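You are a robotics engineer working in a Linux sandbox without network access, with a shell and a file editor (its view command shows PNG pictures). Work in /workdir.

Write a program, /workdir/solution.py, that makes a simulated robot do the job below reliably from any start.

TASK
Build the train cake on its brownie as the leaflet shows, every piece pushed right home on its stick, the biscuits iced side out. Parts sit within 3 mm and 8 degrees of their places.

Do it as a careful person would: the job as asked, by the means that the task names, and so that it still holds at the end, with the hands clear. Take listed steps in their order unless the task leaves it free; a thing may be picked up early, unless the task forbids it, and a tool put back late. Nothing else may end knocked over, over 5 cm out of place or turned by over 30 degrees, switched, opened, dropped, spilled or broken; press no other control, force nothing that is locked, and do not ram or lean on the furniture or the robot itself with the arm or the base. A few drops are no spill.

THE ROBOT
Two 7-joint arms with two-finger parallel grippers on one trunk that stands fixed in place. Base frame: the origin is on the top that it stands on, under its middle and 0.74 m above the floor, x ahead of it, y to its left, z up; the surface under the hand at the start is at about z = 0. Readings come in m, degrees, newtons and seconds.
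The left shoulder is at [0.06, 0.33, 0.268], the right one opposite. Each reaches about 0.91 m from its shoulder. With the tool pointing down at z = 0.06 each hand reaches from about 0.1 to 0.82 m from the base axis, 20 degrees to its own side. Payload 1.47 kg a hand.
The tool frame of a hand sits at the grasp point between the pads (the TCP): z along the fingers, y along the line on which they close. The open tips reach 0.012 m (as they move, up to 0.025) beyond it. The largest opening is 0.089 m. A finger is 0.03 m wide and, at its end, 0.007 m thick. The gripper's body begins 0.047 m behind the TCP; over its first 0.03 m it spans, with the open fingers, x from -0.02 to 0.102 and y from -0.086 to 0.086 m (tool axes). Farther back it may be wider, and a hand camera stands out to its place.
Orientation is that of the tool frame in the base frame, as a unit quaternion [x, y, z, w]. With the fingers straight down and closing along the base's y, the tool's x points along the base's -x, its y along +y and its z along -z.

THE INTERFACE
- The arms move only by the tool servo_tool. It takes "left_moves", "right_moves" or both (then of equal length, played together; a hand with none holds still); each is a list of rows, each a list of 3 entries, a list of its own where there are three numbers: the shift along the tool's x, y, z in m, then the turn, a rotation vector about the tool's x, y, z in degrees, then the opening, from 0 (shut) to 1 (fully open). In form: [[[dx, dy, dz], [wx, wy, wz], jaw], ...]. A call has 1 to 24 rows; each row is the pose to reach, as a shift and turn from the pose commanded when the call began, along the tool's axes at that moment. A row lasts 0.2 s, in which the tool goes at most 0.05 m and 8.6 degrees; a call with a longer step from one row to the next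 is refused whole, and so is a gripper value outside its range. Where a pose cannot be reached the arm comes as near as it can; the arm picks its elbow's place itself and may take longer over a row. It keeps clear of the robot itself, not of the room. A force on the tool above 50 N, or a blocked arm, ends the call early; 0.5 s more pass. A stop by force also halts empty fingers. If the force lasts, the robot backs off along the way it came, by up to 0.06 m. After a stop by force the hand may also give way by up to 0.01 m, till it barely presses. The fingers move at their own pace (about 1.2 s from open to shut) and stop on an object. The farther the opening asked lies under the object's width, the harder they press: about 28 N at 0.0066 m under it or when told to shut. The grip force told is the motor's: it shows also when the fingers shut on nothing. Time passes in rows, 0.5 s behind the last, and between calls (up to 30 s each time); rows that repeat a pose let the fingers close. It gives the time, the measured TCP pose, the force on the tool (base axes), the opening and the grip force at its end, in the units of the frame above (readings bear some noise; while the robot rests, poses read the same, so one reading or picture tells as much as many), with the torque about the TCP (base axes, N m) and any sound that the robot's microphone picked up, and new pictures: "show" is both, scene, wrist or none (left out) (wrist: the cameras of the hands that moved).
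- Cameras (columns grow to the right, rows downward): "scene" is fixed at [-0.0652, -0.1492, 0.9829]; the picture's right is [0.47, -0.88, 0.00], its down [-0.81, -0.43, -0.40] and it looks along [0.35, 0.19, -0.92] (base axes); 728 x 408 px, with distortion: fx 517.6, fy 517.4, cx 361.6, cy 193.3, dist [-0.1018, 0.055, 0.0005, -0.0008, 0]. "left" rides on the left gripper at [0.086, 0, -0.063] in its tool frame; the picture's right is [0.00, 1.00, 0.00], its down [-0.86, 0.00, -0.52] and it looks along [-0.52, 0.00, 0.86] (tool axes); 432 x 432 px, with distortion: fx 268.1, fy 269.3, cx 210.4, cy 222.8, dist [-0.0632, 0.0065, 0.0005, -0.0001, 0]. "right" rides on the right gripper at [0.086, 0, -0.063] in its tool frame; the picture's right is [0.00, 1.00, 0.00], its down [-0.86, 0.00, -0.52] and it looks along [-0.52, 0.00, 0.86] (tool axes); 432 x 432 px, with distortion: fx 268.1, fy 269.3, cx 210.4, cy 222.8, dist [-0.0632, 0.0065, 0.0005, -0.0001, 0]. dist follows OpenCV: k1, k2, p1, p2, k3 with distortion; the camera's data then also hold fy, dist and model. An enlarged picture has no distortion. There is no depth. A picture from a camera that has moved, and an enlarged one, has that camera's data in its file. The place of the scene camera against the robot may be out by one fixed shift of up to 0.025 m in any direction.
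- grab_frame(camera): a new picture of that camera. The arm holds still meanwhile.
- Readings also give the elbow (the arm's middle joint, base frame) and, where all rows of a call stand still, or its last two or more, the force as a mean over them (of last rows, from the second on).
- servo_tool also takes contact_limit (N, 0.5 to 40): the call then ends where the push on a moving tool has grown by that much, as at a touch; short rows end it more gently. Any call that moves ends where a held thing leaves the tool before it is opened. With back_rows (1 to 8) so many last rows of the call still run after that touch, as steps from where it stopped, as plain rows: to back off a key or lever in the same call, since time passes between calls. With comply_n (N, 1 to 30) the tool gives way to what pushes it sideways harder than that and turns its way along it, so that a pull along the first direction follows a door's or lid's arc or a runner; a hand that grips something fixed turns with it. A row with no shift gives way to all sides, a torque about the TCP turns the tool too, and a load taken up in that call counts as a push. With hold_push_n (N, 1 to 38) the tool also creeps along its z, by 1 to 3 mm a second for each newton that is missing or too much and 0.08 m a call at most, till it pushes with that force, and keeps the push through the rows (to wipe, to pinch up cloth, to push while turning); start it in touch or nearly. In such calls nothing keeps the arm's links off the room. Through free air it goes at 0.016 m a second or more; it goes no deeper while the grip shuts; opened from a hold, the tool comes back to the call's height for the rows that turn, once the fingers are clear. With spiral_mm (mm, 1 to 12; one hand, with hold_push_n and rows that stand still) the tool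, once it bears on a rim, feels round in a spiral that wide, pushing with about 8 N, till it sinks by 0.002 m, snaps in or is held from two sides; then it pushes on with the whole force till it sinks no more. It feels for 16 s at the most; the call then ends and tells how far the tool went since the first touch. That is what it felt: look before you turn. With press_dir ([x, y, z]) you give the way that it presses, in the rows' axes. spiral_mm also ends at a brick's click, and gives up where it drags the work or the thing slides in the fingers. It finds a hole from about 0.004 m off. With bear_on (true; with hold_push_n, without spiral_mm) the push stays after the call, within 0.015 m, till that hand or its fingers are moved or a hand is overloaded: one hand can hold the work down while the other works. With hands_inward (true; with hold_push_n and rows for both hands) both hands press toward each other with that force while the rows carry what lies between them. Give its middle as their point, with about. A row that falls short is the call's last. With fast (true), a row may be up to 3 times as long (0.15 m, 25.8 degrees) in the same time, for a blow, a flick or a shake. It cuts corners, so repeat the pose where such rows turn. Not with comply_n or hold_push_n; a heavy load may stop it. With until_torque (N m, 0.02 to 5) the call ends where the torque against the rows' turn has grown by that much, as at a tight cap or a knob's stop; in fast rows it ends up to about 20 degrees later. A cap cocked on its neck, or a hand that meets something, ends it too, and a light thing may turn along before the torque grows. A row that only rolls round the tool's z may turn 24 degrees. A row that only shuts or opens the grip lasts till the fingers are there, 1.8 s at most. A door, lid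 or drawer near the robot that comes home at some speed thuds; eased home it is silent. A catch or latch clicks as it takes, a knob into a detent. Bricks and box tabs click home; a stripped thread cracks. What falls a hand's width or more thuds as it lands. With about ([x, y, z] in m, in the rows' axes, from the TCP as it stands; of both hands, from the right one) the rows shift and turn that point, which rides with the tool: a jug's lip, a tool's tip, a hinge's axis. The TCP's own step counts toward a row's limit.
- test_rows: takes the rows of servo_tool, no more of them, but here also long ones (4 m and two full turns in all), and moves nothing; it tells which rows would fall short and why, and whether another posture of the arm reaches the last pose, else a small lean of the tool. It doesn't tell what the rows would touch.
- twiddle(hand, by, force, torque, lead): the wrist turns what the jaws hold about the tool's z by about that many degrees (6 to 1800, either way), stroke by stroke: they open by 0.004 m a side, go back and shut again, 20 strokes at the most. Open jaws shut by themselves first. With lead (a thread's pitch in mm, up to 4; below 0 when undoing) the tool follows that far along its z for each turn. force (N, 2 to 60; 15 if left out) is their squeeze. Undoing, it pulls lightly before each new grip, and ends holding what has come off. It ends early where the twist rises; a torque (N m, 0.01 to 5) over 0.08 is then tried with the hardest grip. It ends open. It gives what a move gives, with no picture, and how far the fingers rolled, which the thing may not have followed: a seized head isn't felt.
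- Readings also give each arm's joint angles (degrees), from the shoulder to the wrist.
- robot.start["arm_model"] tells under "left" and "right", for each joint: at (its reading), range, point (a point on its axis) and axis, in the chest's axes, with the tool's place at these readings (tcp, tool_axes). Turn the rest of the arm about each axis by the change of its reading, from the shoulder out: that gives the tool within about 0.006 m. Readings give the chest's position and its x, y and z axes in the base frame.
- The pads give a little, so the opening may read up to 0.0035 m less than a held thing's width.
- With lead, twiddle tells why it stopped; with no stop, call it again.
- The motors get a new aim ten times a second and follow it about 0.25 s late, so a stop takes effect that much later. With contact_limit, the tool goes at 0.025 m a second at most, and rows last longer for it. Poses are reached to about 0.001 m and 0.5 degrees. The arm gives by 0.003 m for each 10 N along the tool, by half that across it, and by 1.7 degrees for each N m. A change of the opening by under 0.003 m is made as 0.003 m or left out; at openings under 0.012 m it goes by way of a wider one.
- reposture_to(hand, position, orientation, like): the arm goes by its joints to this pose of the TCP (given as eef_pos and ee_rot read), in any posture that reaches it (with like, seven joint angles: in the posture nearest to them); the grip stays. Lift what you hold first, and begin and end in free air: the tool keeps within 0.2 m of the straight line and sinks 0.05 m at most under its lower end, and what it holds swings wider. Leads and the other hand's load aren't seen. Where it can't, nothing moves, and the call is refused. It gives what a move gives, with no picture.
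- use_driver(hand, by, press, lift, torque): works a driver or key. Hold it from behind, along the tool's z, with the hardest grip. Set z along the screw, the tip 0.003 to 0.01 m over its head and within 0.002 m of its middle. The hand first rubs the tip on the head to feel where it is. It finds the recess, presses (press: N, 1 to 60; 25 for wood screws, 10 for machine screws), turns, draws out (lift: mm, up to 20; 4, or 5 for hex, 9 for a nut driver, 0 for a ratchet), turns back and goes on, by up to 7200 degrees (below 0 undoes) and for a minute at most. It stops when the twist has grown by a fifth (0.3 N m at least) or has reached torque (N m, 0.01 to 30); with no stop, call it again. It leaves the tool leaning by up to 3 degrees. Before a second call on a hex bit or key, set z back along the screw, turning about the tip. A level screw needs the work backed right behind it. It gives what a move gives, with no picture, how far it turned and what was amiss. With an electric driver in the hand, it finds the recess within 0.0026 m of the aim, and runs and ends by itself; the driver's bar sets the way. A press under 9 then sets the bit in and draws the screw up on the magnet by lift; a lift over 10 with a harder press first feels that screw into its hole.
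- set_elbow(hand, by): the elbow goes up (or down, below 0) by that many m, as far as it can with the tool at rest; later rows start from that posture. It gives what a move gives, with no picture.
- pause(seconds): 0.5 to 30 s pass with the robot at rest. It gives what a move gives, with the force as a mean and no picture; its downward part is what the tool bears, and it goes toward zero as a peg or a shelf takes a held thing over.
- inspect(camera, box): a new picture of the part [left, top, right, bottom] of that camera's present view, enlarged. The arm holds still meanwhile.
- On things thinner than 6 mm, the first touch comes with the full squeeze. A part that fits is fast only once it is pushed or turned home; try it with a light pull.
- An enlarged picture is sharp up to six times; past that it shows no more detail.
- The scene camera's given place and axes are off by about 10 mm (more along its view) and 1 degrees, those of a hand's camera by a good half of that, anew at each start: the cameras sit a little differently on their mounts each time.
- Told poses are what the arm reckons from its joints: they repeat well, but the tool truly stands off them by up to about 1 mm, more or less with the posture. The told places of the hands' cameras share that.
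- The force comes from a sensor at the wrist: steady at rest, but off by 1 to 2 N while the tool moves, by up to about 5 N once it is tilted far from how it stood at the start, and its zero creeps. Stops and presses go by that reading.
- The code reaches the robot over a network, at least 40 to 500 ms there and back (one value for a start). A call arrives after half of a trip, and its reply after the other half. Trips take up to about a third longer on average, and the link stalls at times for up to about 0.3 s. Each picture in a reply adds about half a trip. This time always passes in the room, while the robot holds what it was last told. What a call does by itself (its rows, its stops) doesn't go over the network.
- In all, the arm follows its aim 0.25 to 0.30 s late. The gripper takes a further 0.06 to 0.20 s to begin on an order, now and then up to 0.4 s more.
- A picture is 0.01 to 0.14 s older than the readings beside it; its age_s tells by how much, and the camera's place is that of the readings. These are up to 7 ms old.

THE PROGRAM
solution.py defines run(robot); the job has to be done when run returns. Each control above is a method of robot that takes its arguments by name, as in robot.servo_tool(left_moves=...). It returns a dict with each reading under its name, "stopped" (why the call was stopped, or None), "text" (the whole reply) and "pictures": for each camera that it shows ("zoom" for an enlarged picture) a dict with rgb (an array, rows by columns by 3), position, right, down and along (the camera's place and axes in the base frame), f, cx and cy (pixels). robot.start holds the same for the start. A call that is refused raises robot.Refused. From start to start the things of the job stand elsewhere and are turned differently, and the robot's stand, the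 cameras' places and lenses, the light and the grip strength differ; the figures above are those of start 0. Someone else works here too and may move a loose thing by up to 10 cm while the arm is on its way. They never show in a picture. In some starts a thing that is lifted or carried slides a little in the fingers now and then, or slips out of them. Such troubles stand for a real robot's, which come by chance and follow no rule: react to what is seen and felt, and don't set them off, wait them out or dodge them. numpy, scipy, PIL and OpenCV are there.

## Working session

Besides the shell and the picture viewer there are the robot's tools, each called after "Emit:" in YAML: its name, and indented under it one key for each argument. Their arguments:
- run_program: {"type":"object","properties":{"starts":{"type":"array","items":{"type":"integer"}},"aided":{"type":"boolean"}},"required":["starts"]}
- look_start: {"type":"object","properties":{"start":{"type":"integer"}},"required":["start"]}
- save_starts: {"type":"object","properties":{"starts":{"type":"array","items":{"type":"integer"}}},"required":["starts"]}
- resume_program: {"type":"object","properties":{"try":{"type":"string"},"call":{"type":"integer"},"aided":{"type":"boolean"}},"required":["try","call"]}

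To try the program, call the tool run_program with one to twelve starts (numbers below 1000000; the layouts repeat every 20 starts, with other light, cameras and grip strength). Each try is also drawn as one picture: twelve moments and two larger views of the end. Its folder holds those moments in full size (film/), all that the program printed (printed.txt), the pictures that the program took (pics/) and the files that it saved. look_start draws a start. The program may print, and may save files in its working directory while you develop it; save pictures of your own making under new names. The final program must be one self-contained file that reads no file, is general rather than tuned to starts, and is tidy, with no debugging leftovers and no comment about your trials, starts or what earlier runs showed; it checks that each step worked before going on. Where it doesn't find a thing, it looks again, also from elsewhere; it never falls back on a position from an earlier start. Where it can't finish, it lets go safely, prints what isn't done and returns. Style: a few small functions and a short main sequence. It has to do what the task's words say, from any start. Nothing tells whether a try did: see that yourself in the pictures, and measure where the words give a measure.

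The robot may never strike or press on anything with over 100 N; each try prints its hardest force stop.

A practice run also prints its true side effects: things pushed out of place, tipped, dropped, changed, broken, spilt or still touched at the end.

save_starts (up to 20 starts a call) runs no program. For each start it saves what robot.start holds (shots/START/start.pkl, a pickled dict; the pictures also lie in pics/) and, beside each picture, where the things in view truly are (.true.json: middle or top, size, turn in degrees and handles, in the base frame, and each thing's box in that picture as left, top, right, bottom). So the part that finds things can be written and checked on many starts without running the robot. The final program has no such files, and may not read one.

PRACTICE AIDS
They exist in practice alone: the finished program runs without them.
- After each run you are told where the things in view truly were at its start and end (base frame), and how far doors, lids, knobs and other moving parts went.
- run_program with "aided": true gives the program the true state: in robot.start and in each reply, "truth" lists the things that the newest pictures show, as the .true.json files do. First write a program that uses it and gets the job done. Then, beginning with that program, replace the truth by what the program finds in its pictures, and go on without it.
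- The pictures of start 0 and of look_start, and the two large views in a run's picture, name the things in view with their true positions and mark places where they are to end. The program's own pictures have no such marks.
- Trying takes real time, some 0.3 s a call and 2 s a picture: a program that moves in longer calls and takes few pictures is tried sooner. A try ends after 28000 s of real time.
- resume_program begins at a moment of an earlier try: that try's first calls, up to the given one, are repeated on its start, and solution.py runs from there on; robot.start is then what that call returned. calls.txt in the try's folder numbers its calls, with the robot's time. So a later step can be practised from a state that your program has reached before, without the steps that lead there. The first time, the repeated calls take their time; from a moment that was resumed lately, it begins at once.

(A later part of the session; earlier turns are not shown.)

Emit:
run_program:
  starts: [31,32,33,34,35,36,37,38,39,46,48,49]

```text
start 31: the program ran to its end; ended at 1747 s after 976 calls; force stops 0; side effects: none; picture: runs/034_start31/film.png
truly, at the start (base frame, m): brownie chassis middle [0.25, 0.064, 0.069], turned -91.0 degrees; small biscuit wheel middle [0.195, 0.23, 0.037], turned -90.0 degrees; large biscuit wheel middle [0.195, 0.315, 0.043], turned -90.0 degrees; ring sweet middle [0.195, 0.395, 0.035], turned -90.0 degrees; small biscuit wheel middle [0.189, -0.09, 0.037], turned -87.0 degrees; large biscuit wheel middle [0.193, -0.175, 0.043], turned -87.0 degrees; swiss roll boiler middle [0.282, 0.255, 0.033], turned -113.0 degrees; chocolate biscuit middle [0.271, -0.251, 0.04], turned -87.0 degrees; cake cab middle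 [0.272, -0.078, 0.042], turned 74.0 degrees; chocolate roof middle [0.338, -0.173, 0.019], turned 3.0 degrees; wafer funnel middle [0.411, 0.27, 0.013], turned -95.0 degrees; gumdrop dome middle [0.268, -0.174, 0.028], turned -30.0 degrees; train cake leaflet middle [0.55, 0.072, 0.133], turned -90.0 degrees; second train cake board middle [0.272, -0.171, 0.016], turned -87.0 degrees; first train cake board middle [0.275, 0.315, 0.016], turned -90.0 degrees
truly, at the end (base frame, m): brownie chassis middle [0.26, 0.064, 0.069], turned -92.0 degrees; small biscuit wheel middle [0.215, 0.109, 0.036], turned 178.0 degrees; large biscuit wheel middle [0.319, 0.106, 0.042], turned 178.0 degrees; ring sweet middle [0.169, 0.088, 0.037], turned 88.0 degrees; small biscuit wheel middle [0.212, 0.023, 0.036], turned -2.0 degrees; large biscuit wheel middle [0.316, 0.019, 0.042], turned -2.0 degrees; ring sweet middle [0.168, 0.046, 0.037], turned 88.0 degrees; swiss roll boiler middle [0.228, 0.066, 0.081], turned -92.0 degrees; chocolate biscuit middle [0.179, 0.067, 0.082], turned -92.0 degrees; cake cab middle [0.321, 0.062, 0.09], turned 88.0 degrees; chocolate roof middle [0.321, 0.062, 0.135], turned -92.0 degrees; wafer funnel middle [0.209, 0.066, 0.117], turned 161.0 degrees; gumdrop dome middle [0.262, 0.065, 0.107], turned 20.0 degrees; first train cake board middle [0.275, 0.315, 0.016], turned -90.0 degrees

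start 32: the program ran to its end; ended at 1011 s after 677 calls; force stops 0; side effects: none; picture: runs/034_start32/film.png
truly, at the start (base frame, m): brownie chassis middle [0.275, -0.077, 0.069], turned -102.0 degrees; small biscuit wheel middle [0.195, 0.08, 0.037], turned -90.0 degrees; large biscuit wheel middle [0.195, 0.165, 0.043], turned -90.0 degrees; ring sweet middle [0.195, 0.245, 0.035], turned -90.0 degrees; small biscuit wheel middle [0.197, -0.245, 0.037], turned -91.0 degrees; large biscuit wheel middle [0.196, -0.33, 0.043], turned -91.0 degrees; ring sweet middle [0.195, -0.41, 0.035], turned -91.0 degrees; swiss roll boiler middle [0.378, 0.09, 0.033], turned 98.0 degrees; chocolate biscuit middle [0.27, -0.411, 0.04], turned -91.0 degrees; cake cab middle [0.337, -0.252, 0.042], turned -91.0 degrees; chocolate roof middle [0.381, -0.349, 0.019], turned -3.0 degrees; wafer funnel middle [0.27, 0.148, 0.019], turned 28.0 degrees; gumdrop dome middle [0.27, -0.255, 0.028], turned 173.0 degrees; train cake leaflet middle [0.555, -0.075, 0.133], turned -90.0 degrees; first train cake board middle [0.275, 0.165, 0.016], turned -90.0 degrees; second train cake board middle [0.276, -0.331, 0.016], turned -91.0 degrees
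truly, at the end (base frame, m): brownie chassis middle [0.277, -0.079, 0.069], turned -101.0 degrees; small biscuit wheel middle [0.24, -0.027, 0.036], turned 169.0 degrees; large biscuit wheel middle [0.342, -0.047, 0.042], turned 169.0 degrees; ring sweet middle [0.191, -0.041, 0.037], turned -101.0 degrees; small biscuit wheel middle [0.223, -0.113, 0.036], turned -11.0 degrees; large biscuit wheel middle [0.325, -0.133, 0.042], turned -11.0 degrees; ring sweet middle [0.183, -0.082, 0.037], turned -101.0 degrees; swiss roll boiler middle [0.245, -0.073, 0.081], turned -101.0 degrees; chocolate biscuit middle [0.197, -0.063, 0.082], turned -101.0 degrees; cake cab middle [0.336, -0.091, 0.09], turned -101.0 degrees; chocolate roof middle [0.336, -0.091, 0.135], turned 79.0 degrees; wafer funnel middle [0.227, -0.07, 0.117], turned -161.0 degrees; gumdrop dome middle [0.279, -0.08, 0.107], turned -136.0 degrees; second train cake board middle [0.276, -0.331, 0.016], turned -91.0 degrees

start 33: the program ran to its end; ended at 1003 s after 667 calls; force stops 0; side effects: none; picture: runs/034_start33/film.png
truly, at the start (base frame, m): brownie chassis middle [0.262, 0.024, 0.069], turned -92.0 degrees; small biscuit wheel middle [0.184, 0.183, 0.037], turned -93.0 degrees; large biscuit wheel middle [0.188, 0.268, 0.043], turned -93.0 degrees; ring sweet middle [0.191, 0.348, 0.035], turned -93.0 degrees; small biscuit wheel middle [0.207, -0.14, 0.037], turned -86.0 degrees; large biscuit wheel middle [0.212, -0.225, 0.043], turned -86.0 degrees; ring sweet middle [0.217, -0.305, 0.035], turned -86.0 degrees; swiss roll boiler middle [0.292, 0.254, 0.033], turned 91.0 degrees; chocolate biscuit middle [0.292, -0.3, 0.04], turned -86.0 degrees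; cake cab middle [0.27, -0.232, 0.042], turned 81.0 degrees; chocolate roof middle [0.345, -0.188, 0.019], turned 102.0 degrees; wafer funnel middle [0.396, 0.35, 0.013], turned -102.0 degrees; gumdrop dome middle [0.328, -0.289, 0.028], turned -10.0 degrees; train cake leaflet middle [0.536, 0.04, 0.133], turned -90.0 degrees; second train cake board middle [0.292, -0.22, 0.016], turned -86.0 degrees
truly, at the end (base frame, m): brownie chassis middle [0.267, 0.021, 0.069], turned -91.0 degrees; small biscuit wheel middle [0.22, 0.064, 0.036], turned 179.0 degrees; large biscuit wheel middle [0.324, 0.063, 0.042], turned 179.0 degrees; ring sweet middle [0.175, 0.043, 0.037], turned 89.0 degrees; small biscuit wheel middle [0.219, -0.022, 0.036], turned -1.0 degrees; large biscuit wheel middle [0.323, -0.023, 0.042], turned -1.0 degrees; ring sweet middle [0.175, 0.001, 0.038], turned 89.0 degrees; swiss roll boiler middle [0.234, 0.021, 0.081], turned -91.0 degrees; chocolate biscuit middle [0.185, 0.022, 0.082], turned -91.0 degrees; cake cab middle [0.326, 0.02, 0.09], turned 89.0 degrees; chocolate roof middle [0.326, 0.019, 0.135], turned 89.0 degrees; wafer funnel middle [0.215, 0.022, 0.117], turned 90.0 degrees; gumdrop dome middle [0.269, 0.021, 0.107], turned -38.0 degrees

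start 34: the program ran to its end; ended at 1708 s after 1071 calls; force stops 0; side effects: none; picture: runs/034_start34/film.png
truly, at the start (base frame, m): brownie chassis middle [0.27, 0.025, 0.069], turned -90.0 degrees; small biscuit wheel middle [0.199, 0.185, 0.037], turned -94.0 degrees; large biscuit wheel middle [0.204, 0.269, 0.043], turned -94.0 degrees; ring sweet middle [0.209, 0.349, 0.035], turned -94.0 degrees; small biscuit wheel middle [0.199, -0.134, 0.037], turned -91.0 degrees; large biscuit wheel middle [0.198, -0.219, 0.043], turned -91.0 degrees; ring sweet middle [0.197, -0.299, 0.035], turned -91.0 degrees; swiss roll boiler middle [0.362, 0.151, 0.033], turned 84.0 degrees; chocolate biscuit middle [0.272, -0.3, 0.04], turned -91.0 degrees; cake cab middle [0.36, -0.176, 0.042], turned -88.0 degrees; chocolate roof middle [0.26, -0.117, 0.019], turned 95.0 degrees; wafer funnel middle [0.276, 0.265, 0.019], turned 172.0 degrees; gumdrop dome middle [0.388, -0.215, 0.019], turned 1.0 degrees; second train cake board middle [0.278, -0.22, 0.016], turned -91.0 degrees; train cake leaflet middle [0.547, -0.004, 0.133], turned -89.0 degrees; first train cake board middle [0.284, 0.264, 0.016], turned -94.0 degrees
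truly, at the end (base frame, m): brownie chassis middle [0.271, 0.023, 0.069], turned -90.0 degrees; small biscuit wheel middle [0.224, 0.066, 0.036], turned -180.0 degrees; large biscuit wheel middle [0.328, 0.066, 0.042], turned -180.0 degrees; ring sweet middle [0.18, 0.043, 0.037], turned 90.0 degrees; small biscuit wheel middle [0.224, -0.021, 0.036], turned 0.0 degrees; large biscuit wheel middle [0.328, -0.02, 0.042], turned 0.0 degrees; ring sweet middle [0.18, 0.001, 0.037], turned 90.0 degrees; swiss roll boiler middle [0.238, 0.023, 0.081], turned -90.0 degrees; chocolate biscuit middle [0.189, 0.022, 0.082], turned -90.0 degrees; cake cab middle [0.331, 0.023, 0.09], turned -89.0 degrees; chocolate roof middle [0.331, 0.023, 0.135], turned 90.0 degrees; wafer funnel middle [0.276, 0.265, 0.019], turned 172.0 degrees; gumdrop dome middle [0.295, -0.141, 0.019], turned -175.0 degrees
Stopped: the dome could not be put on. Not done: dome, funnel.

start 35: the program ran to its end; ended at 1180 s after 736 calls; force stops 0; side effects: none; picture: runs/034_start35/film.png
truly, at the start (base frame, m): brownie chassis middle [0.255, 0.093, 0.069], turned -88.0 degrees; small biscuit wheel middle [0.195, 0.23, 0.037], turned -90.0 degrees; large biscuit wheel middle [0.195, 0.315, 0.043], turned -90.0 degrees; ring sweet middle [0.195, 0.395, 0.035], turned -90.0 degrees; small biscuit wheel middle [0.201, -0.087, 0.037], turned -86.0 degrees; large biscuit wheel middle [0.207, -0.172, 0.043], turned -86.0 degrees; ring sweet middle [0.213, -0.252, 0.035], turned -86.0 degrees; swiss roll boiler middle [0.286, 0.311, 0.033], turned -88.0 degrees; chocolate biscuit middle [0.288, -0.247, 0.04], turned -86.0 degrees; cake cab middle [0.279, -0.053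, 0.042], turned 126.0 degrees; chocolate roof middle [0.382, -0.184, 0.019], turned 24.0 degrees; wafer funnel middle [0.28, 0.379, 0.019], turned 77.0 degrees; gumdrop dome middle [0.272, -0.195, 0.028], turned 82.0 degrees; train cake leaflet middle [0.535, 0.093, 0.133], turned -93.0 degrees; second train cake board middle [0.287, -0.166, 0.016], turned -86.0 degrees; first train cake board middle [0.275, 0.315, 0.016], turned -90.0 degrees
truly, at the end (base frame, m): brownie chassis middle [0.257, 0.094, 0.069], turned -88.0 degrees; small biscuit wheel middle [0.209, 0.136, 0.036], turned -178.0 degrees; large biscuit wheel middle [0.313, 0.138, 0.042], turned -178.0 degrees; ring sweet middle [0.165, 0.112, 0.037], turned 92.0 degrees; small biscuit wheel middle [0.211, 0.049, 0.036], turned 2.0 degrees; large biscuit wheel middle [0.315, 0.052, 0.042], turned 2.0 degrees; ring sweet middle [0.166, 0.07, 0.038], turned 91.0 degrees; swiss roll boiler middle [0.223, 0.092, 0.081], turned -88.0 degrees; chocolate biscuit middle [0.175, 0.091, 0.082], turned -88.0 degrees; cake cab middle [0.317, 0.096, 0.09], turned 91.0 degrees; chocolate roof middle [0.317, 0.096, 0.135], turned -89.0 degrees; wafer funnel middle [0.205, 0.092, 0.117], turned -11.0 degrees; gumdrop dome middle [0.258, 0.093, 0.107], turned 151.0 degrees; first train cake board middle [0.275, 0.315, 0.016], turned -90.0 degrees

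start 36: the program ran to its end; ended at 1223 s after 742 calls; force stops 0; side effects: none; picture: runs/034_start36/film.png
truly, at the start (base frame, m): brownie chassis middle [0.271, -0.018, 0.069], turned -86.0 degrees; small biscuit wheel middle [0.209, 0.131, 0.037], turned -85.0 degrees; large biscuit wheel middle [0.202, 0.215, 0.043], turned -85.0 degrees; ring sweet middle [0.195, 0.295, 0.035], turned -85.0 degrees; small biscuit wheel middle [0.202, -0.177, 0.037], turned -96.0 degrees; large biscuit wheel middle [0.193, -0.262, 0.043], turned -96.0 degrees; ring sweet middle [0.184, -0.341, 0.035], turned -96.0 degrees; swiss roll boiler middle [0.367, 0.144, 0.033], turned -9.0 degrees; chocolate biscuit middle [0.259, -0.349, 0.04], turned -96.0 degrees; cake cab middle [0.351, -0.171, 0.042], turned 79.0 degrees; chocolate roof middle [0.337, -0.283, 0.019], turned -6.0 degrees; wafer funnel middle [0.289, 0.239, 0.019], turned -115.0 degrees; gumdrop dome middle [0.264, -0.196, 0.028], turned -62.0 degrees; train cake leaflet middle [0.532, -0.041, 0.133], turned -94.0 degrees; second train cake board middle [0.272, -0.27, 0.016], turned -96.0 degrees; first train cake board middle [0.282, 0.222, 0.016], turned -85.0 degrees
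truly, at the end (base frame, m): brownie chassis middle [0.274, -0.019, 0.069], turned -86.0 degrees; small biscuit wheel middle [0.224, 0.021, 0.036], turned -176.0 degrees; large biscuit wheel middle [0.327, 0.028, 0.042], turned -176.0 degrees; ring sweet middle [0.181, -0.004, 0.038], turned -86.0 degrees; small biscuit wheel middle [0.23, -0.066, 0.036], turned 4.0 degrees; large biscuit wheel middle [0.334, -0.058, 0.042], turned 4.0 degrees; ring sweet middle [0.184, -0.046, 0.037], turned 94.0 degrees; swiss roll boiler middle [0.241, -0.021, 0.081], turned -85.0 degrees; chocolate biscuit middle [0.192, -0.026, 0.082], turned -85.0 degrees; cake cab middle [0.333, -0.014, 0.09], turned 94.0 degrees; chocolate roof middle [0.334, -0.015, 0.135], turned -86.0 degrees; wafer funnel middle [0.222, -0.023, 0.117], turned 144.0 degrees; gumdrop dome middle [0.275, -0.019, 0.107], turned -9.0 degrees

start 37: the program ran to its end; ended at 1606 s after 899 calls; force stops 0; side effects: none; picture: runs/034_start37/film.png
truly, at the start (base frame, m): brownie chassis middle [0.313, -0.026, 0.069], turned -85.0 degrees; small biscuit wheel middle [0.229, 0.132, 0.037], turned -91.0 degrees; large biscuit wheel middle [0.23, 0.217, 0.043], turned -91.0 degrees; ring sweet middle [0.232, 0.297, 0.035], turned -91.0 degrees; small biscuit wheel middle [0.223, -0.2, 0.037], turned -81.0 degrees; large biscuit wheel middle [0.235, -0.284, 0.043], turned -81.0 degrees; ring sweet middle [0.247, -0.363, 0.035], turned -81.0 degrees; swiss roll boiler middle [0.315, 0.229, 0.033], turned -102.0 degrees; chocolate biscuit middle [0.322, -0.352, 0.04], turned -81.0 degrees; cake cab middle [0.41, -0.161, 0.042], turned 171.0 degrees; chocolate roof middle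 [0.326, -0.27, 0.019], turned 17.0 degrees; wafer funnel middle [0.418, 0.152, 0.017], turned 96.0 degrees; gumdrop dome middle [0.49, -0.299, 0.011], turned 156.0 degrees; train cake leaflet middle [0.587, -0.048, 0.133], turned -85.0 degrees; first train cake board middle [0.31, 0.216, 0.016], turned -91.0 degrees
truly, at the end (base frame, m): brownie chassis middle [0.315, -0.027, 0.069], turned -85.0 degrees; small biscuit wheel middle [0.264, 0.012, 0.036], turned -175.0 degrees; large biscuit wheel middle [0.368, 0.021, 0.042], turned -175.0 degrees; ring sweet middle [0.222, -0.014, 0.038], turned 95.0 degrees; small biscuit wheel middle [0.272, -0.074, 0.036], turned 5.0 degrees; large biscuit wheel middle [0.375, -0.065, 0.042], turned 5.0 degrees; ring sweet middle [0.225, -0.056, 0.037], turned 95.0 degrees; swiss roll boiler middle [0.282, -0.03, 0.081], turned -85.0 degrees; chocolate biscuit middle [0.233, -0.034, 0.082], turned -85.0 degrees; cake cab middle [0.375, -0.022, 0.09], turned -85.0 degrees; chocolate roof middle [0.374, -0.022, 0.135], turned 95.0 degrees; wafer funnel middle [0.263, -0.032, 0.117], turned -40.0 degrees; gumdrop dome middle [0.316, -0.028, 0.107], turned -71.0 degrees

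start 38: the program ran to its end; ended at 1112 s after 661 calls; force stops 0; side effects: none; picture: runs/034_start38/film.png
truly, at the start (base frame, m): brownie chassis middle [0.335, -0.12, 0.069], turned -86.0 degrees; small biscuit wheel middle [0.245, 0.03, 0.037], turned -90.0 degrees; large biscuit wheel middle [0.245, 0.115, 0.043], turned -90.0 degrees; ring sweet middle [0.245, 0.195, 0.035], turned -90.0 degrees; small biscuit wheel middle [0.25, -0.281, 0.037], turned -86.0 degrees; large biscuit wheel middle [0.257, -0.365, 0.043], turned -86.0 degrees; ring sweet middle [0.262, -0.445, 0.035], turned -86.0 degrees; swiss roll boiler middle [0.391, 0.087, 0.033], turned -109.0 degrees; chocolate biscuit middle [0.337, -0.44, 0.04], turned -86.0 degrees; cake cab middle [0.318, -0.327, 0.042], turned -89.0 degrees; chocolate roof middle [0.405, -0.316, 0.019], turned -67.0 degrees; wafer funnel middle [0.294, 0.216, 0.019], turned 3.0 degrees; gumdrop dome middle [0.405, -0.387, 0.028], turned 155.0 degrees; train cake leaflet middle [0.585, -0.148, 0.133], turned -91.0 degrees; second train cake board middle [0.336, -0.36, 0.016], turned -86.0 degrees; first train cake board middle [0.325, 0.115, 0.016], turned -90.0 degrees
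truly, at the end (base frame, m): brownie chassis middle [0.338, -0.12, 0.069], turned -87.0 degrees; small biscuit wheel middle [0.288, -0.08, 0.036], turned -177.0 degrees; large biscuit wheel middle [0.392, -0.074, 0.042], turned -177.0 degrees; ring sweet middle [0.245, -0.105, 0.037], turned -87.0 degrees; small biscuit wheel middle [0.293, -0.166, 0.036], turned 3.0 degrees; large biscuit wheel middle [0.397, -0.16, 0.042], turned 3.0 degrees; ring sweet middle [0.247, -0.146, 0.037], turned -87.0 degrees; swiss roll boiler middle [0.305, -0.123, 0.081], turned -86.0 degrees; chocolate biscuit middle [0.256, -0.126, 0.082], turned -86.0 degrees; cake cab middle [0.398, -0.118, 0.09], turned 93.0 degrees; chocolate roof middle [0.398, -0.118, 0.135], turned -87.0 degrees; wafer funnel middle [0.285, -0.123, 0.117], turned 43.0 degrees; gumdrop dome middle [0.34, -0.12, 0.107], turned 85.0 degrees; second train cake board middle [0.336, -0.36, 0.016], turned -86.0 degrees

start 39: the program ran to its end; ended at 1091 s after 738 calls; force stops 0; side effects: none; picture: runs/034_start39/film.png
truly, at the start (base frame, m): brownie chassis middle [0.325, 0.026, 0.069], turned -92.0 degrees; small biscuit wheel middle [0.25, 0.178, 0.037], turned -80.0 degrees; large biscuit wheel middle [0.236, 0.262, 0.043], turned -80.0 degrees; ring sweet middle [0.222, 0.341, 0.035], turned -80.0 degrees; small biscuit wheel middle [0.243, -0.127, 0.037], turned -89.0 degrees; large biscuit wheel middle [0.245, -0.212, 0.043], turned -89.0 degrees; ring sweet middle [0.246, -0.292, 0.035], turned -89.0 degrees; swiss roll boiler middle [0.339, 0.219, 0.033], turned 144.0 degrees; chocolate biscuit middle [0.321, -0.29, 0.04], turned -89.0 degrees; cake cab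 middle [0.301, -0.144, 0.042], turned 93.0 degrees; chocolate roof middle [0.39, -0.214, 0.019], turned 1.0 degrees; wafer funnel middle [0.44, 0.292, 0.013], turned -84.0 degrees; gumdrop dome middle [0.328, -0.229, 0.028], turned 2.0 degrees; train cake leaflet middle [0.572, -0.01, 0.133], turned -89.0 degrees; second train cake board middle [0.325, -0.21, 0.016], turned -89.0 degrees; first train cake board middle [0.315, 0.275, 0.016], turned -80.0 degrees
truly, at the end (base frame, m): brownie chassis middle [0.326, 0.027, 0.069], turned -92.0 degrees; small biscuit wheel middle [0.281, 0.072, 0.036], turned 178.0 degrees; large biscuit wheel middle [0.384, 0.068, 0.042], turned 178.0 degrees; ring sweet middle [0.235, 0.051, 0.037], turned 88.0 degrees; small biscuit wheel middle [0.277, -0.015, 0.036], turned -2.0 degrees; large biscuit wheel middle [0.381, -0.019, 0.042], turned -2.0 degrees; ring sweet middle [0.234, 0.009, 0.037], turned 88.0 degrees; swiss roll boiler middle [0.292, 0.028, 0.081], turned -92.0 degrees; chocolate biscuit middle [0.244, 0.03, 0.082], turned -92.0 degrees; cake cab middle [0.386, 0.025, 0.09], turned 88.0 degrees; chocolate roof middle [0.386, 0.025, 0.135], turned -93.0 degrees; wafer funnel middle [0.273, 0.028, 0.117], turned -72.0 degrees; gumdrop dome middle [0.327, 0.026, 0.107], turned 65.0 degrees

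start 46: the program ran to its end; ended at 1232 s after 780 calls; force stops 0; side effects: none; picture: runs/034_start46/film.png
truly, at the start (base frame, m): brownie chassis middle [0.253, 0.021, 0.069], turned -88.0 degrees; small biscuit wheel middle [0.194, 0.178, 0.037], turned -94.0 degrees; large biscuit wheel middle [0.2, 0.262, 0.043], turned -94.0 degrees; ring sweet middle [0.206, 0.342, 0.035], turned -94.0 degrees; small biscuit wheel middle [0.195, -0.13, 0.037], turned -90.0 degrees; large biscuit wheel middle [0.195, -0.215, 0.043], turned -90.0 degrees; ring sweet middle [0.195, -0.295, 0.035], turned -90.0 degrees; swiss roll boiler middle [0.382, 0.185, 0.033], turned -155.0 degrees; chocolate biscuit middle [0.27, -0.295, 0.04], turned -90.0 degrees; cake cab middle [0.285, -0.11, 0.042], turned 162.0 degrees; chocolate roof middle [0.371, -0.232, 0.019], turned 100.0 degrees; wafer funnel middle [0.409, 0.314, 0.017], turned -123.0 degrees; gumdrop dome middle [0.386, -0.112, 0.028], turned -11.0 degrees; second train cake board middle [0.275, -0.215, 0.016], turned -90.0 degrees; train cake leaflet middle [0.547, 0.033, 0.133], turned -90.0 degrees; first train cake board middle [0.28, 0.257, 0.016], turned -94.0 degrees
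truly, at the end (base frame, m): brownie chassis middle [0.255, 0.02, 0.069], turned -88.0 degrees; small biscuit wheel middle [0.206, 0.061, 0.036], turned -178.0 degrees; large biscuit wheel middle [0.31, 0.065, 0.042], turned -178.0 degrees; ring sweet middle [0.163, 0.038, 0.037], turned 92.0 degrees; small biscuit wheel middle [0.21, -0.025, 0.036], turned 2.0 degrees; large biscuit wheel middle [0.314, -0.021, 0.042], turned 2.0 degrees; ring sweet middle [0.164, -0.004, 0.037], turned -88.0 degrees; swiss roll boiler middle [0.222, 0.019, 0.081], turned -88.0 degrees; chocolate biscuit middle [0.173, 0.017, 0.082], turned -88.0 degrees; cake cab middle [0.315, 0.023, 0.09], turned -88.0 degrees; chocolate roof middle [0.316, 0.022, 0.135], turned 92.0 degrees; wafer funnel middle [0.203, 0.018, 0.117], turned -180.0 degrees; gumdrop dome middle [0.256, 0.02, 0.107], turned -156.0 degrees

start 48: the program ran to its end; ended at 1296 s after 897 calls; force stops 0; side effects: none; picture: runs/034_start48/film.png
truly, at the start (base frame, m): brownie chassis middle [0.256, -0.084, 0.069], turned -91.0 degrees; small biscuit wheel middle [0.186, 0.076, 0.037], turned -86.0 degrees; large biscuit wheel middle [0.181, 0.16, 0.043], turned -86.0 degrees; ring sweet middle [0.176, 0.24, 0.035], turned -86.0 degrees; small biscuit wheel middle [0.208, -0.234, 0.037], turned -94.0 degrees; large biscuit wheel middle [0.202, -0.319, 0.043], turned -94.0 degrees; swiss roll boiler middle [0.311, 0.065, 0.033], turned 85.0 degrees; chocolate biscuit middle [0.272, -0.404, 0.04], turned -94.0 degrees; cake cab middle [0.303, -0.229, 0.042], turned -119.0 degrees; chocolate roof middle [0.347, -0.334, 0.019], turned -4.0 degrees; wafer funnel middle [0.294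, 0.213, 0.019], turned 97.0 degrees; gumdrop dome middle [0.351, -0.415, 0.032], turned -94.0 degrees; train cake leaflet middle [0.534, -0.082, 0.133], turned -91.0 degrees; second train cake board middle [0.282, -0.325, 0.016], turned -94.0 degrees; first train cake board middle [0.26, 0.165, 0.016], turned -86.0 degrees
truly, at the end (base frame, m): brownie chassis middle [0.259, -0.084, 0.069], turned -91.0 degrees; small biscuit wheel middle [0.213, -0.04, 0.036], turned 179.0 degrees; large biscuit wheel middle [0.317, -0.041, 0.042], turned 179.0 degrees; ring sweet middle [0.168, -0.062, 0.037], turned 89.0 degrees; small biscuit wheel middle [0.212, -0.126, 0.036], turned -1.0 degrees; large biscuit wheel middle [0.316, -0.127, 0.042], turned -1.0 degrees; ring sweet middle [0.167, -0.104, 0.037], turned 89.0 degrees; swiss roll boiler middle [0.227, -0.083, 0.081], turned -91.0 degrees; chocolate biscuit middle [0.178, -0.083, 0.082], turned -91.0 degrees; cake cab middle [0.32, -0.084, 0.09], turned -91.0 degrees; chocolate roof middle [0.32, -0.084, 0.135], turned 89.0 degrees; wafer funnel middle [0.294, 0.213, 0.019], turned 97.0 degrees; gumdrop dome middle [0.259, -0.085, 0.118], turned 70.0 degrees; second train cake board middle [0.282, -0.325, 0.016], turned -94.0 degrees
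Stopped: the dome could not be put on. Not done: dome, funnel.

start 49: the program ran to its end; ended at 1425 s after 875 calls; force stops 0; side effects: none; picture: runs/034_start49/film.png
truly, at the start (base frame, m): brownie chassis middle [0.26, 0.014, 0.069], turned -96.0 degrees; small biscuit wheel middle [0.194, 0.178, 0.037], turned -97.0 degrees; large biscuit wheel middle [0.204, 0.263, 0.043], turned -97.0 degrees; ring sweet middle [0.213, 0.342, 0.035], turned -97.0 degrees; small biscuit wheel middle [0.203, -0.137, 0.037], turned -96.0 degrees; large biscuit wheel middle [0.194, -0.222, 0.043], turned -96.0 degrees; ring sweet middle [0.185, -0.301, 0.035], turned -96.0 degrees; swiss roll boiler middle [0.371, 0.189, 0.033], turned 21.0 degrees; chocolate biscuit middle [0.26, -0.309, 0.04], turned -96.0 degrees; cake cab middle [0.259, -0.137, 0.042], turned 77.0 degrees; chocolate roof middle [0.381, -0.257, 0.019], turned -93.0 degrees; wafer funnel middle [0.302, 0.345, 0.019], turned -53.0 degrees; gumdrop dome middle [0.36, -0.135, 0.028], turned -9.0 degrees; train cake leaflet middle [0.539, 0.0, 0.133], turned -90.0 degrees; second train cake board middle [0.273, -0.23, 0.016], turned -96.0 degrees; first train cake board middle [0.283, 0.253, 0.016], turned -97.0 degrees
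truly, at the end (base frame, m): brownie chassis middle [0.263, 0.018, 0.069], turned -97.0 degrees; small biscuit wheel middle [0.222, 0.066, 0.036], turned 173.0 degrees; large biscuit wheel middle [0.325, 0.053, 0.042], turned 173.0 degrees; ring sweet middle [0.174, 0.05, 0.037], turned 83.0 degrees; small biscuit wheel middle [0.211, -0.019, 0.036], turned -7.0 degrees; large biscuit wheel middle [0.314, -0.033, 0.042], turned -7.0 degrees; ring sweet middle [0.17, 0.009, 0.037], turned -97.0 degrees; swiss roll boiler middle [0.231, 0.022, 0.081], turned -98.0 degrees; chocolate biscuit middle [0.183, 0.029, 0.082], turned -98.0 degrees; cake cab middle [0.323, 0.009, 0.09], turned 82.0 degrees; chocolate roof middle [0.323, 0.009, 0.135], turned -98.0 degrees; wafer funnel middle [0.302, 0.345, 0.019], turned -53.0 degrees; gumdrop dome middle [0.229, 0.133, 0.011], turned -14.0 degrees
Stopped: the dome could not be put on. Not done: dome, funnel.
```

```bash
cd /workdir && cat v/t18.txt | grep -v "^left\|^right" | grep -c . ; grep "OFF\|NONE" v/t18.txt | cut -c1-240; sed -n '/===== dome/,$p' runs/034_start48/log.txt | grep -v "flips\|confirm" | cut -c1-200 | head -75
```

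```text
19
025_start12 35s boile 0.71; cab 0.66; large 0.64 OFF493; b 0.50; large 0.62; b 0.49; roof 0.70; funne 0.68 OFF1037; choco 0.64; small 0.62; small 0.62 OFF323; gumdr 0.79; ring  0.58 OFF653; ring  0.55
025_start15 201s boile 0.73; cab 0.68; large 0.60; b 0.45; large 0.57; b 0.50; roof 0.71; funne 0.27 OFF487; choco 0.68; small 0.61; small 0.45; gumdr 0.70; ring  0.57; ring  0.53
025_start16 145s boile 0.78; cab 0.66; large 0.63; b 0.48; large 0.62; b 0.50; roof 0.77; funne 0.72; choco 0.69; small 0.58; small 0.58; gumdr 0.78; ring  0.61 OFF637; ring  0.58
025_start17 45s boile 0.71; cab 0.62; large 0.66; b 0.44; large 0.62; b 0.47; roof 0.68; funne 0.63; choco 0.61; small 0.65; small 0.57; gumdr 0.65; ring  0.56 OFF658; ring  0.55
024_start4 47s boile 0.63; cab 0.63; large 0.59; b 0.39; large 0.58; b 0.40; roof 0.61; funne 0.63; choco 0.57; small 0.54; small 0.54; gumdr 0.66; ring  0.54 OFF636; ring  0.49
024_start7 58s boile 0.64; cab 0.60; large 0.60; b 0.41; large 0.57; b 0.46; roof 0.68; funne 0.25 OFF28; choco 0.62; small 0.60; small 0.58; gumdr 0.59; ring  0.51; ring  0.50
024_start8 46s boile 0.68; cab 0.64; large 0.57; b 0.47; large 0.57; b 0.45; roof 0.68; funne 0.59; choco 0.58; small 0.54; small 0.54; gumdr 0.53; ring  0.56 OFF640; ring  0.54
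1238 ===== dome 631.30 823.70
1247   recheck gumdrop 0.67 @[352.9 -414.3 31.8] d<[0.0 -0.1 0.0] [-0.3 0.7 0.6]>
1252 plan right 6.27 grasp 2.71 strain [0.6 1.1] crowd [1.2 0.7] checks 851 <[352.0 -417.0 62.9] az 71 lean 17 to 71> <[265.3 -84.7 133.3] az -0 lean 24 to -4>
     (d086)
1265   grip 3 21.60 6.80
1268   in hand 0.94 1 @[10.1 0.7 29.3] d<[-1.3 0.6 0.5] [-0.2 -3.4 0.1]> 6.50
     (d087)
1269 plan right 1.52 grasp 0 strain [0.9] crowd [0.7] checks 19 <[265.2 -84.2 133.1] az -0 lean 21 to -5>
1278   in hand 0.97 1 @[10.6 0.4 31.1] d<[0.5 -0.3 1.8] [0.9 -0.0 -0.3]> 6.40
     (d088)
1279   base 0.73 @[225.3 -83.6 77.8] d<[-3.1 0.4 0.1] [-0.0 -0.9 0.3]>
     (d089)
1283   in hand 0.96 1 @[10.3 0.3 31.0] d<[-0.3 -0.0 -0.0] [-0.1 1.5 0.0]> 6.40
     (d090)
1283   base 0.81 @[223.5 -83.8 77.0] d<[-1.8 -0.3 -0.6] [0.1 -1.0 -0.7]>
     (d091)
1288     out 22 push 2.31 side [0.1 -0.3 -0.0] g 6.40 [0.2 0.2 -0.1]
1288   felt to 22
1289   in hand 0.97 1 @[10.4 0.3 31.1] d<[0.2 -0.0 0.1] [-0.1 0.1 0.0]> 6.40
     (d092)
1293 plan right 1.03 grasp 0 strain [0.8] crowd [0.2] checks 17 <[259.5 -84.4 135.4] az -2 lean 20 to -5>
1297   in hand 0.96 1 @[10.1 0.3 30.8] d<[-0.3 0.0 -0.3] [-0.0 -1.0 0.0]> 6.80
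     (d093)
1298   base 0.84 @[223.2 -83.4 75.9] d<[-0.3 0.3 -1.1] [-0.6 -0.3 -0.4]>
     (d094)
1301   in hand 0.95 1 @[10.3 0.5 31.5] d<[0.2 0.2 0.8] [-0.1 0.9 0.0]> 6.50
     (d095)
1301   base 0.81 @[222.1 -83.8 75.5] d<[-1.1 -0.4 -0.3] [-0.4 -0.7 -0.1]>
     (d096)
1305     out 22 push -0.10 side [-0.2 -0.0 -0.0] g 6.30 [-0.0 0.1 0.1]
1309     out 19 push 1.60 side [-0.2 0.0 -0.0] g 7.30 [0.3 0.1 0.7]
1313     out 16 push 1.90 side [-0.1 -0.2 -0.0] g 7.40 [0.1 0.1 0.6]
1317     out 14 push 0.80 side [-0.1 -0.1 -0.0] g 6.90 [0.2 -0.1 0.5]
1317   felt to 14
1318   in hand 0.93 8 @[7.9 0.5 23.2] d<[-2.4 -0.1 -8.4] [-0.9 1.1 0.3]> 6.90
     (d097)
1321 no plan 1 23
1322 plan right 0.82 grasp 0 strain [0.8] crowd [0.0] checks 4 <[257.2 -84.2 138.2] az -12 lean 20 to -16>
1325   in hand 0.91 1 @[7.5 0.5 23.1] d<[-0.4 0.0 -0.0] [-0.7 0.5 0.3]> 7.00
     (d098)
1326   base 0.86 @[221.4 -82.8 74.5] d<[-0.7 1.1 -1.1] [-0.0 0.5 -0.0]>
     (d099)
1330   in hand 0.94 1 @[7.4 0.5 23.2] d<[-0.0 0.1 0.0] [0.1 -0.3 -0.0]> 7.00
     (d100)
1330   base 0.66 @[220.6 -82.7 75.7] d<[-0.8 0.1 1.2] [0.0 0.0 0.3]>
     (d101)
1335     out 22 push 0.50 side [-0.1 -0.1 -0.0] g 6.30 [0.2 0.0 -0.0]
1339     out 19 push 0.10 side [0.0 0.0 0.0] g 6.50 [0.4 0.0 0.7]
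1343     out 16 push 1.40 side [-0.2 -0.2 -0.0] g 6.80 [0.3 -0.0 0.8]
1347     out 14 push 3.10 side [0.0 -0.6 -0.0] g 6.50 [-0.3 0.2 0.3]
1347   felt to 14
1348   in hand 0.93 3 @[3.3 0.4 17.1] d<[-4.1 -0.1 -6.1] [-0.0 -0.8 0.0]> 6.50
     (d102)
1351 TROUBLE the dome does not go on
1352 no plan 1 0
1353 no plan 1 0
1353 plan right 0.83 grasp 0 strain [0.8] crowd [0.0] checks 5 <[310.0 -247.8 50.7] az -90 lean 20 to -94>
1363     out 9 push 0.00 side [0.1 0.0 0.0] g 6.50 [-1.0 0.1 0.7]
1365     out 6 push 0.20 side [0.1 -0.2 0.0] g 6.20 [-0.8 -0.2 0.6]
1366     out 3 push 0.10 side [0.1 0.0 0.0] g 6.40 [-0.9 -0.1 -0.1]
1367     out 1.50 push 0.20 side [0.1 -0.2 0.0] g 6.70 [-0.9 -0.2 0.4]
1368     out 0.00 push 0.20 side [0.0 -0.2 0.0] g 6.50 [-1.1 0.1 0.8]
1370     out -1.50 push 0.20 side [0.0 -0.1 0.0] g 6.70 [-1.2 -0.0 0.2]
1371     out -3.00 push 1.40 side [0.1 0.7 0.0] g 6.60 [-1.2 0.2 1.1]
1371   felt to -3.00
1387   recheck gumdrop 0.44 @[313.8 -201.8 46.4] d<[5.0 43.0 19.8] az -100 lean 2 to 8>
     (d103)
1397   recheck gumdrop 0.62 @[310.6 -178.5 3.6] d<[-3.2 23.3 -41.8] az -20 lean 6 to -93>
1403 plan right 5.96 grasp 2.71 strain [1.3 0.9] crowd [0.2 0.7] checks 846 <[309.4 -181.1 34.6] az -82 lean 27 to -89> <[255.2 -82.8 132.8] az -6 lean 22 to -7>
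     (d104)
1418   grip 3 21.60 7.70
1422   in hand 0.74 12 @[5.8 -0.2 32.3] d<[-5.5 -0.1 4.0] [-1.5 -15.0 0.2]> 7.30
     (d105)
1423 plan right 0.24 grasp 0 strain [0.2] crowd [0.1] checks 13 <[253.4 -83.6 134.3] az -6 lean 7 to -21>
1433   in hand 0.77 12 @[4.2 0.1 33.0] d<[-1.4 0.2 0.8] [0.0 -12.3 0.0]> 7.10
```

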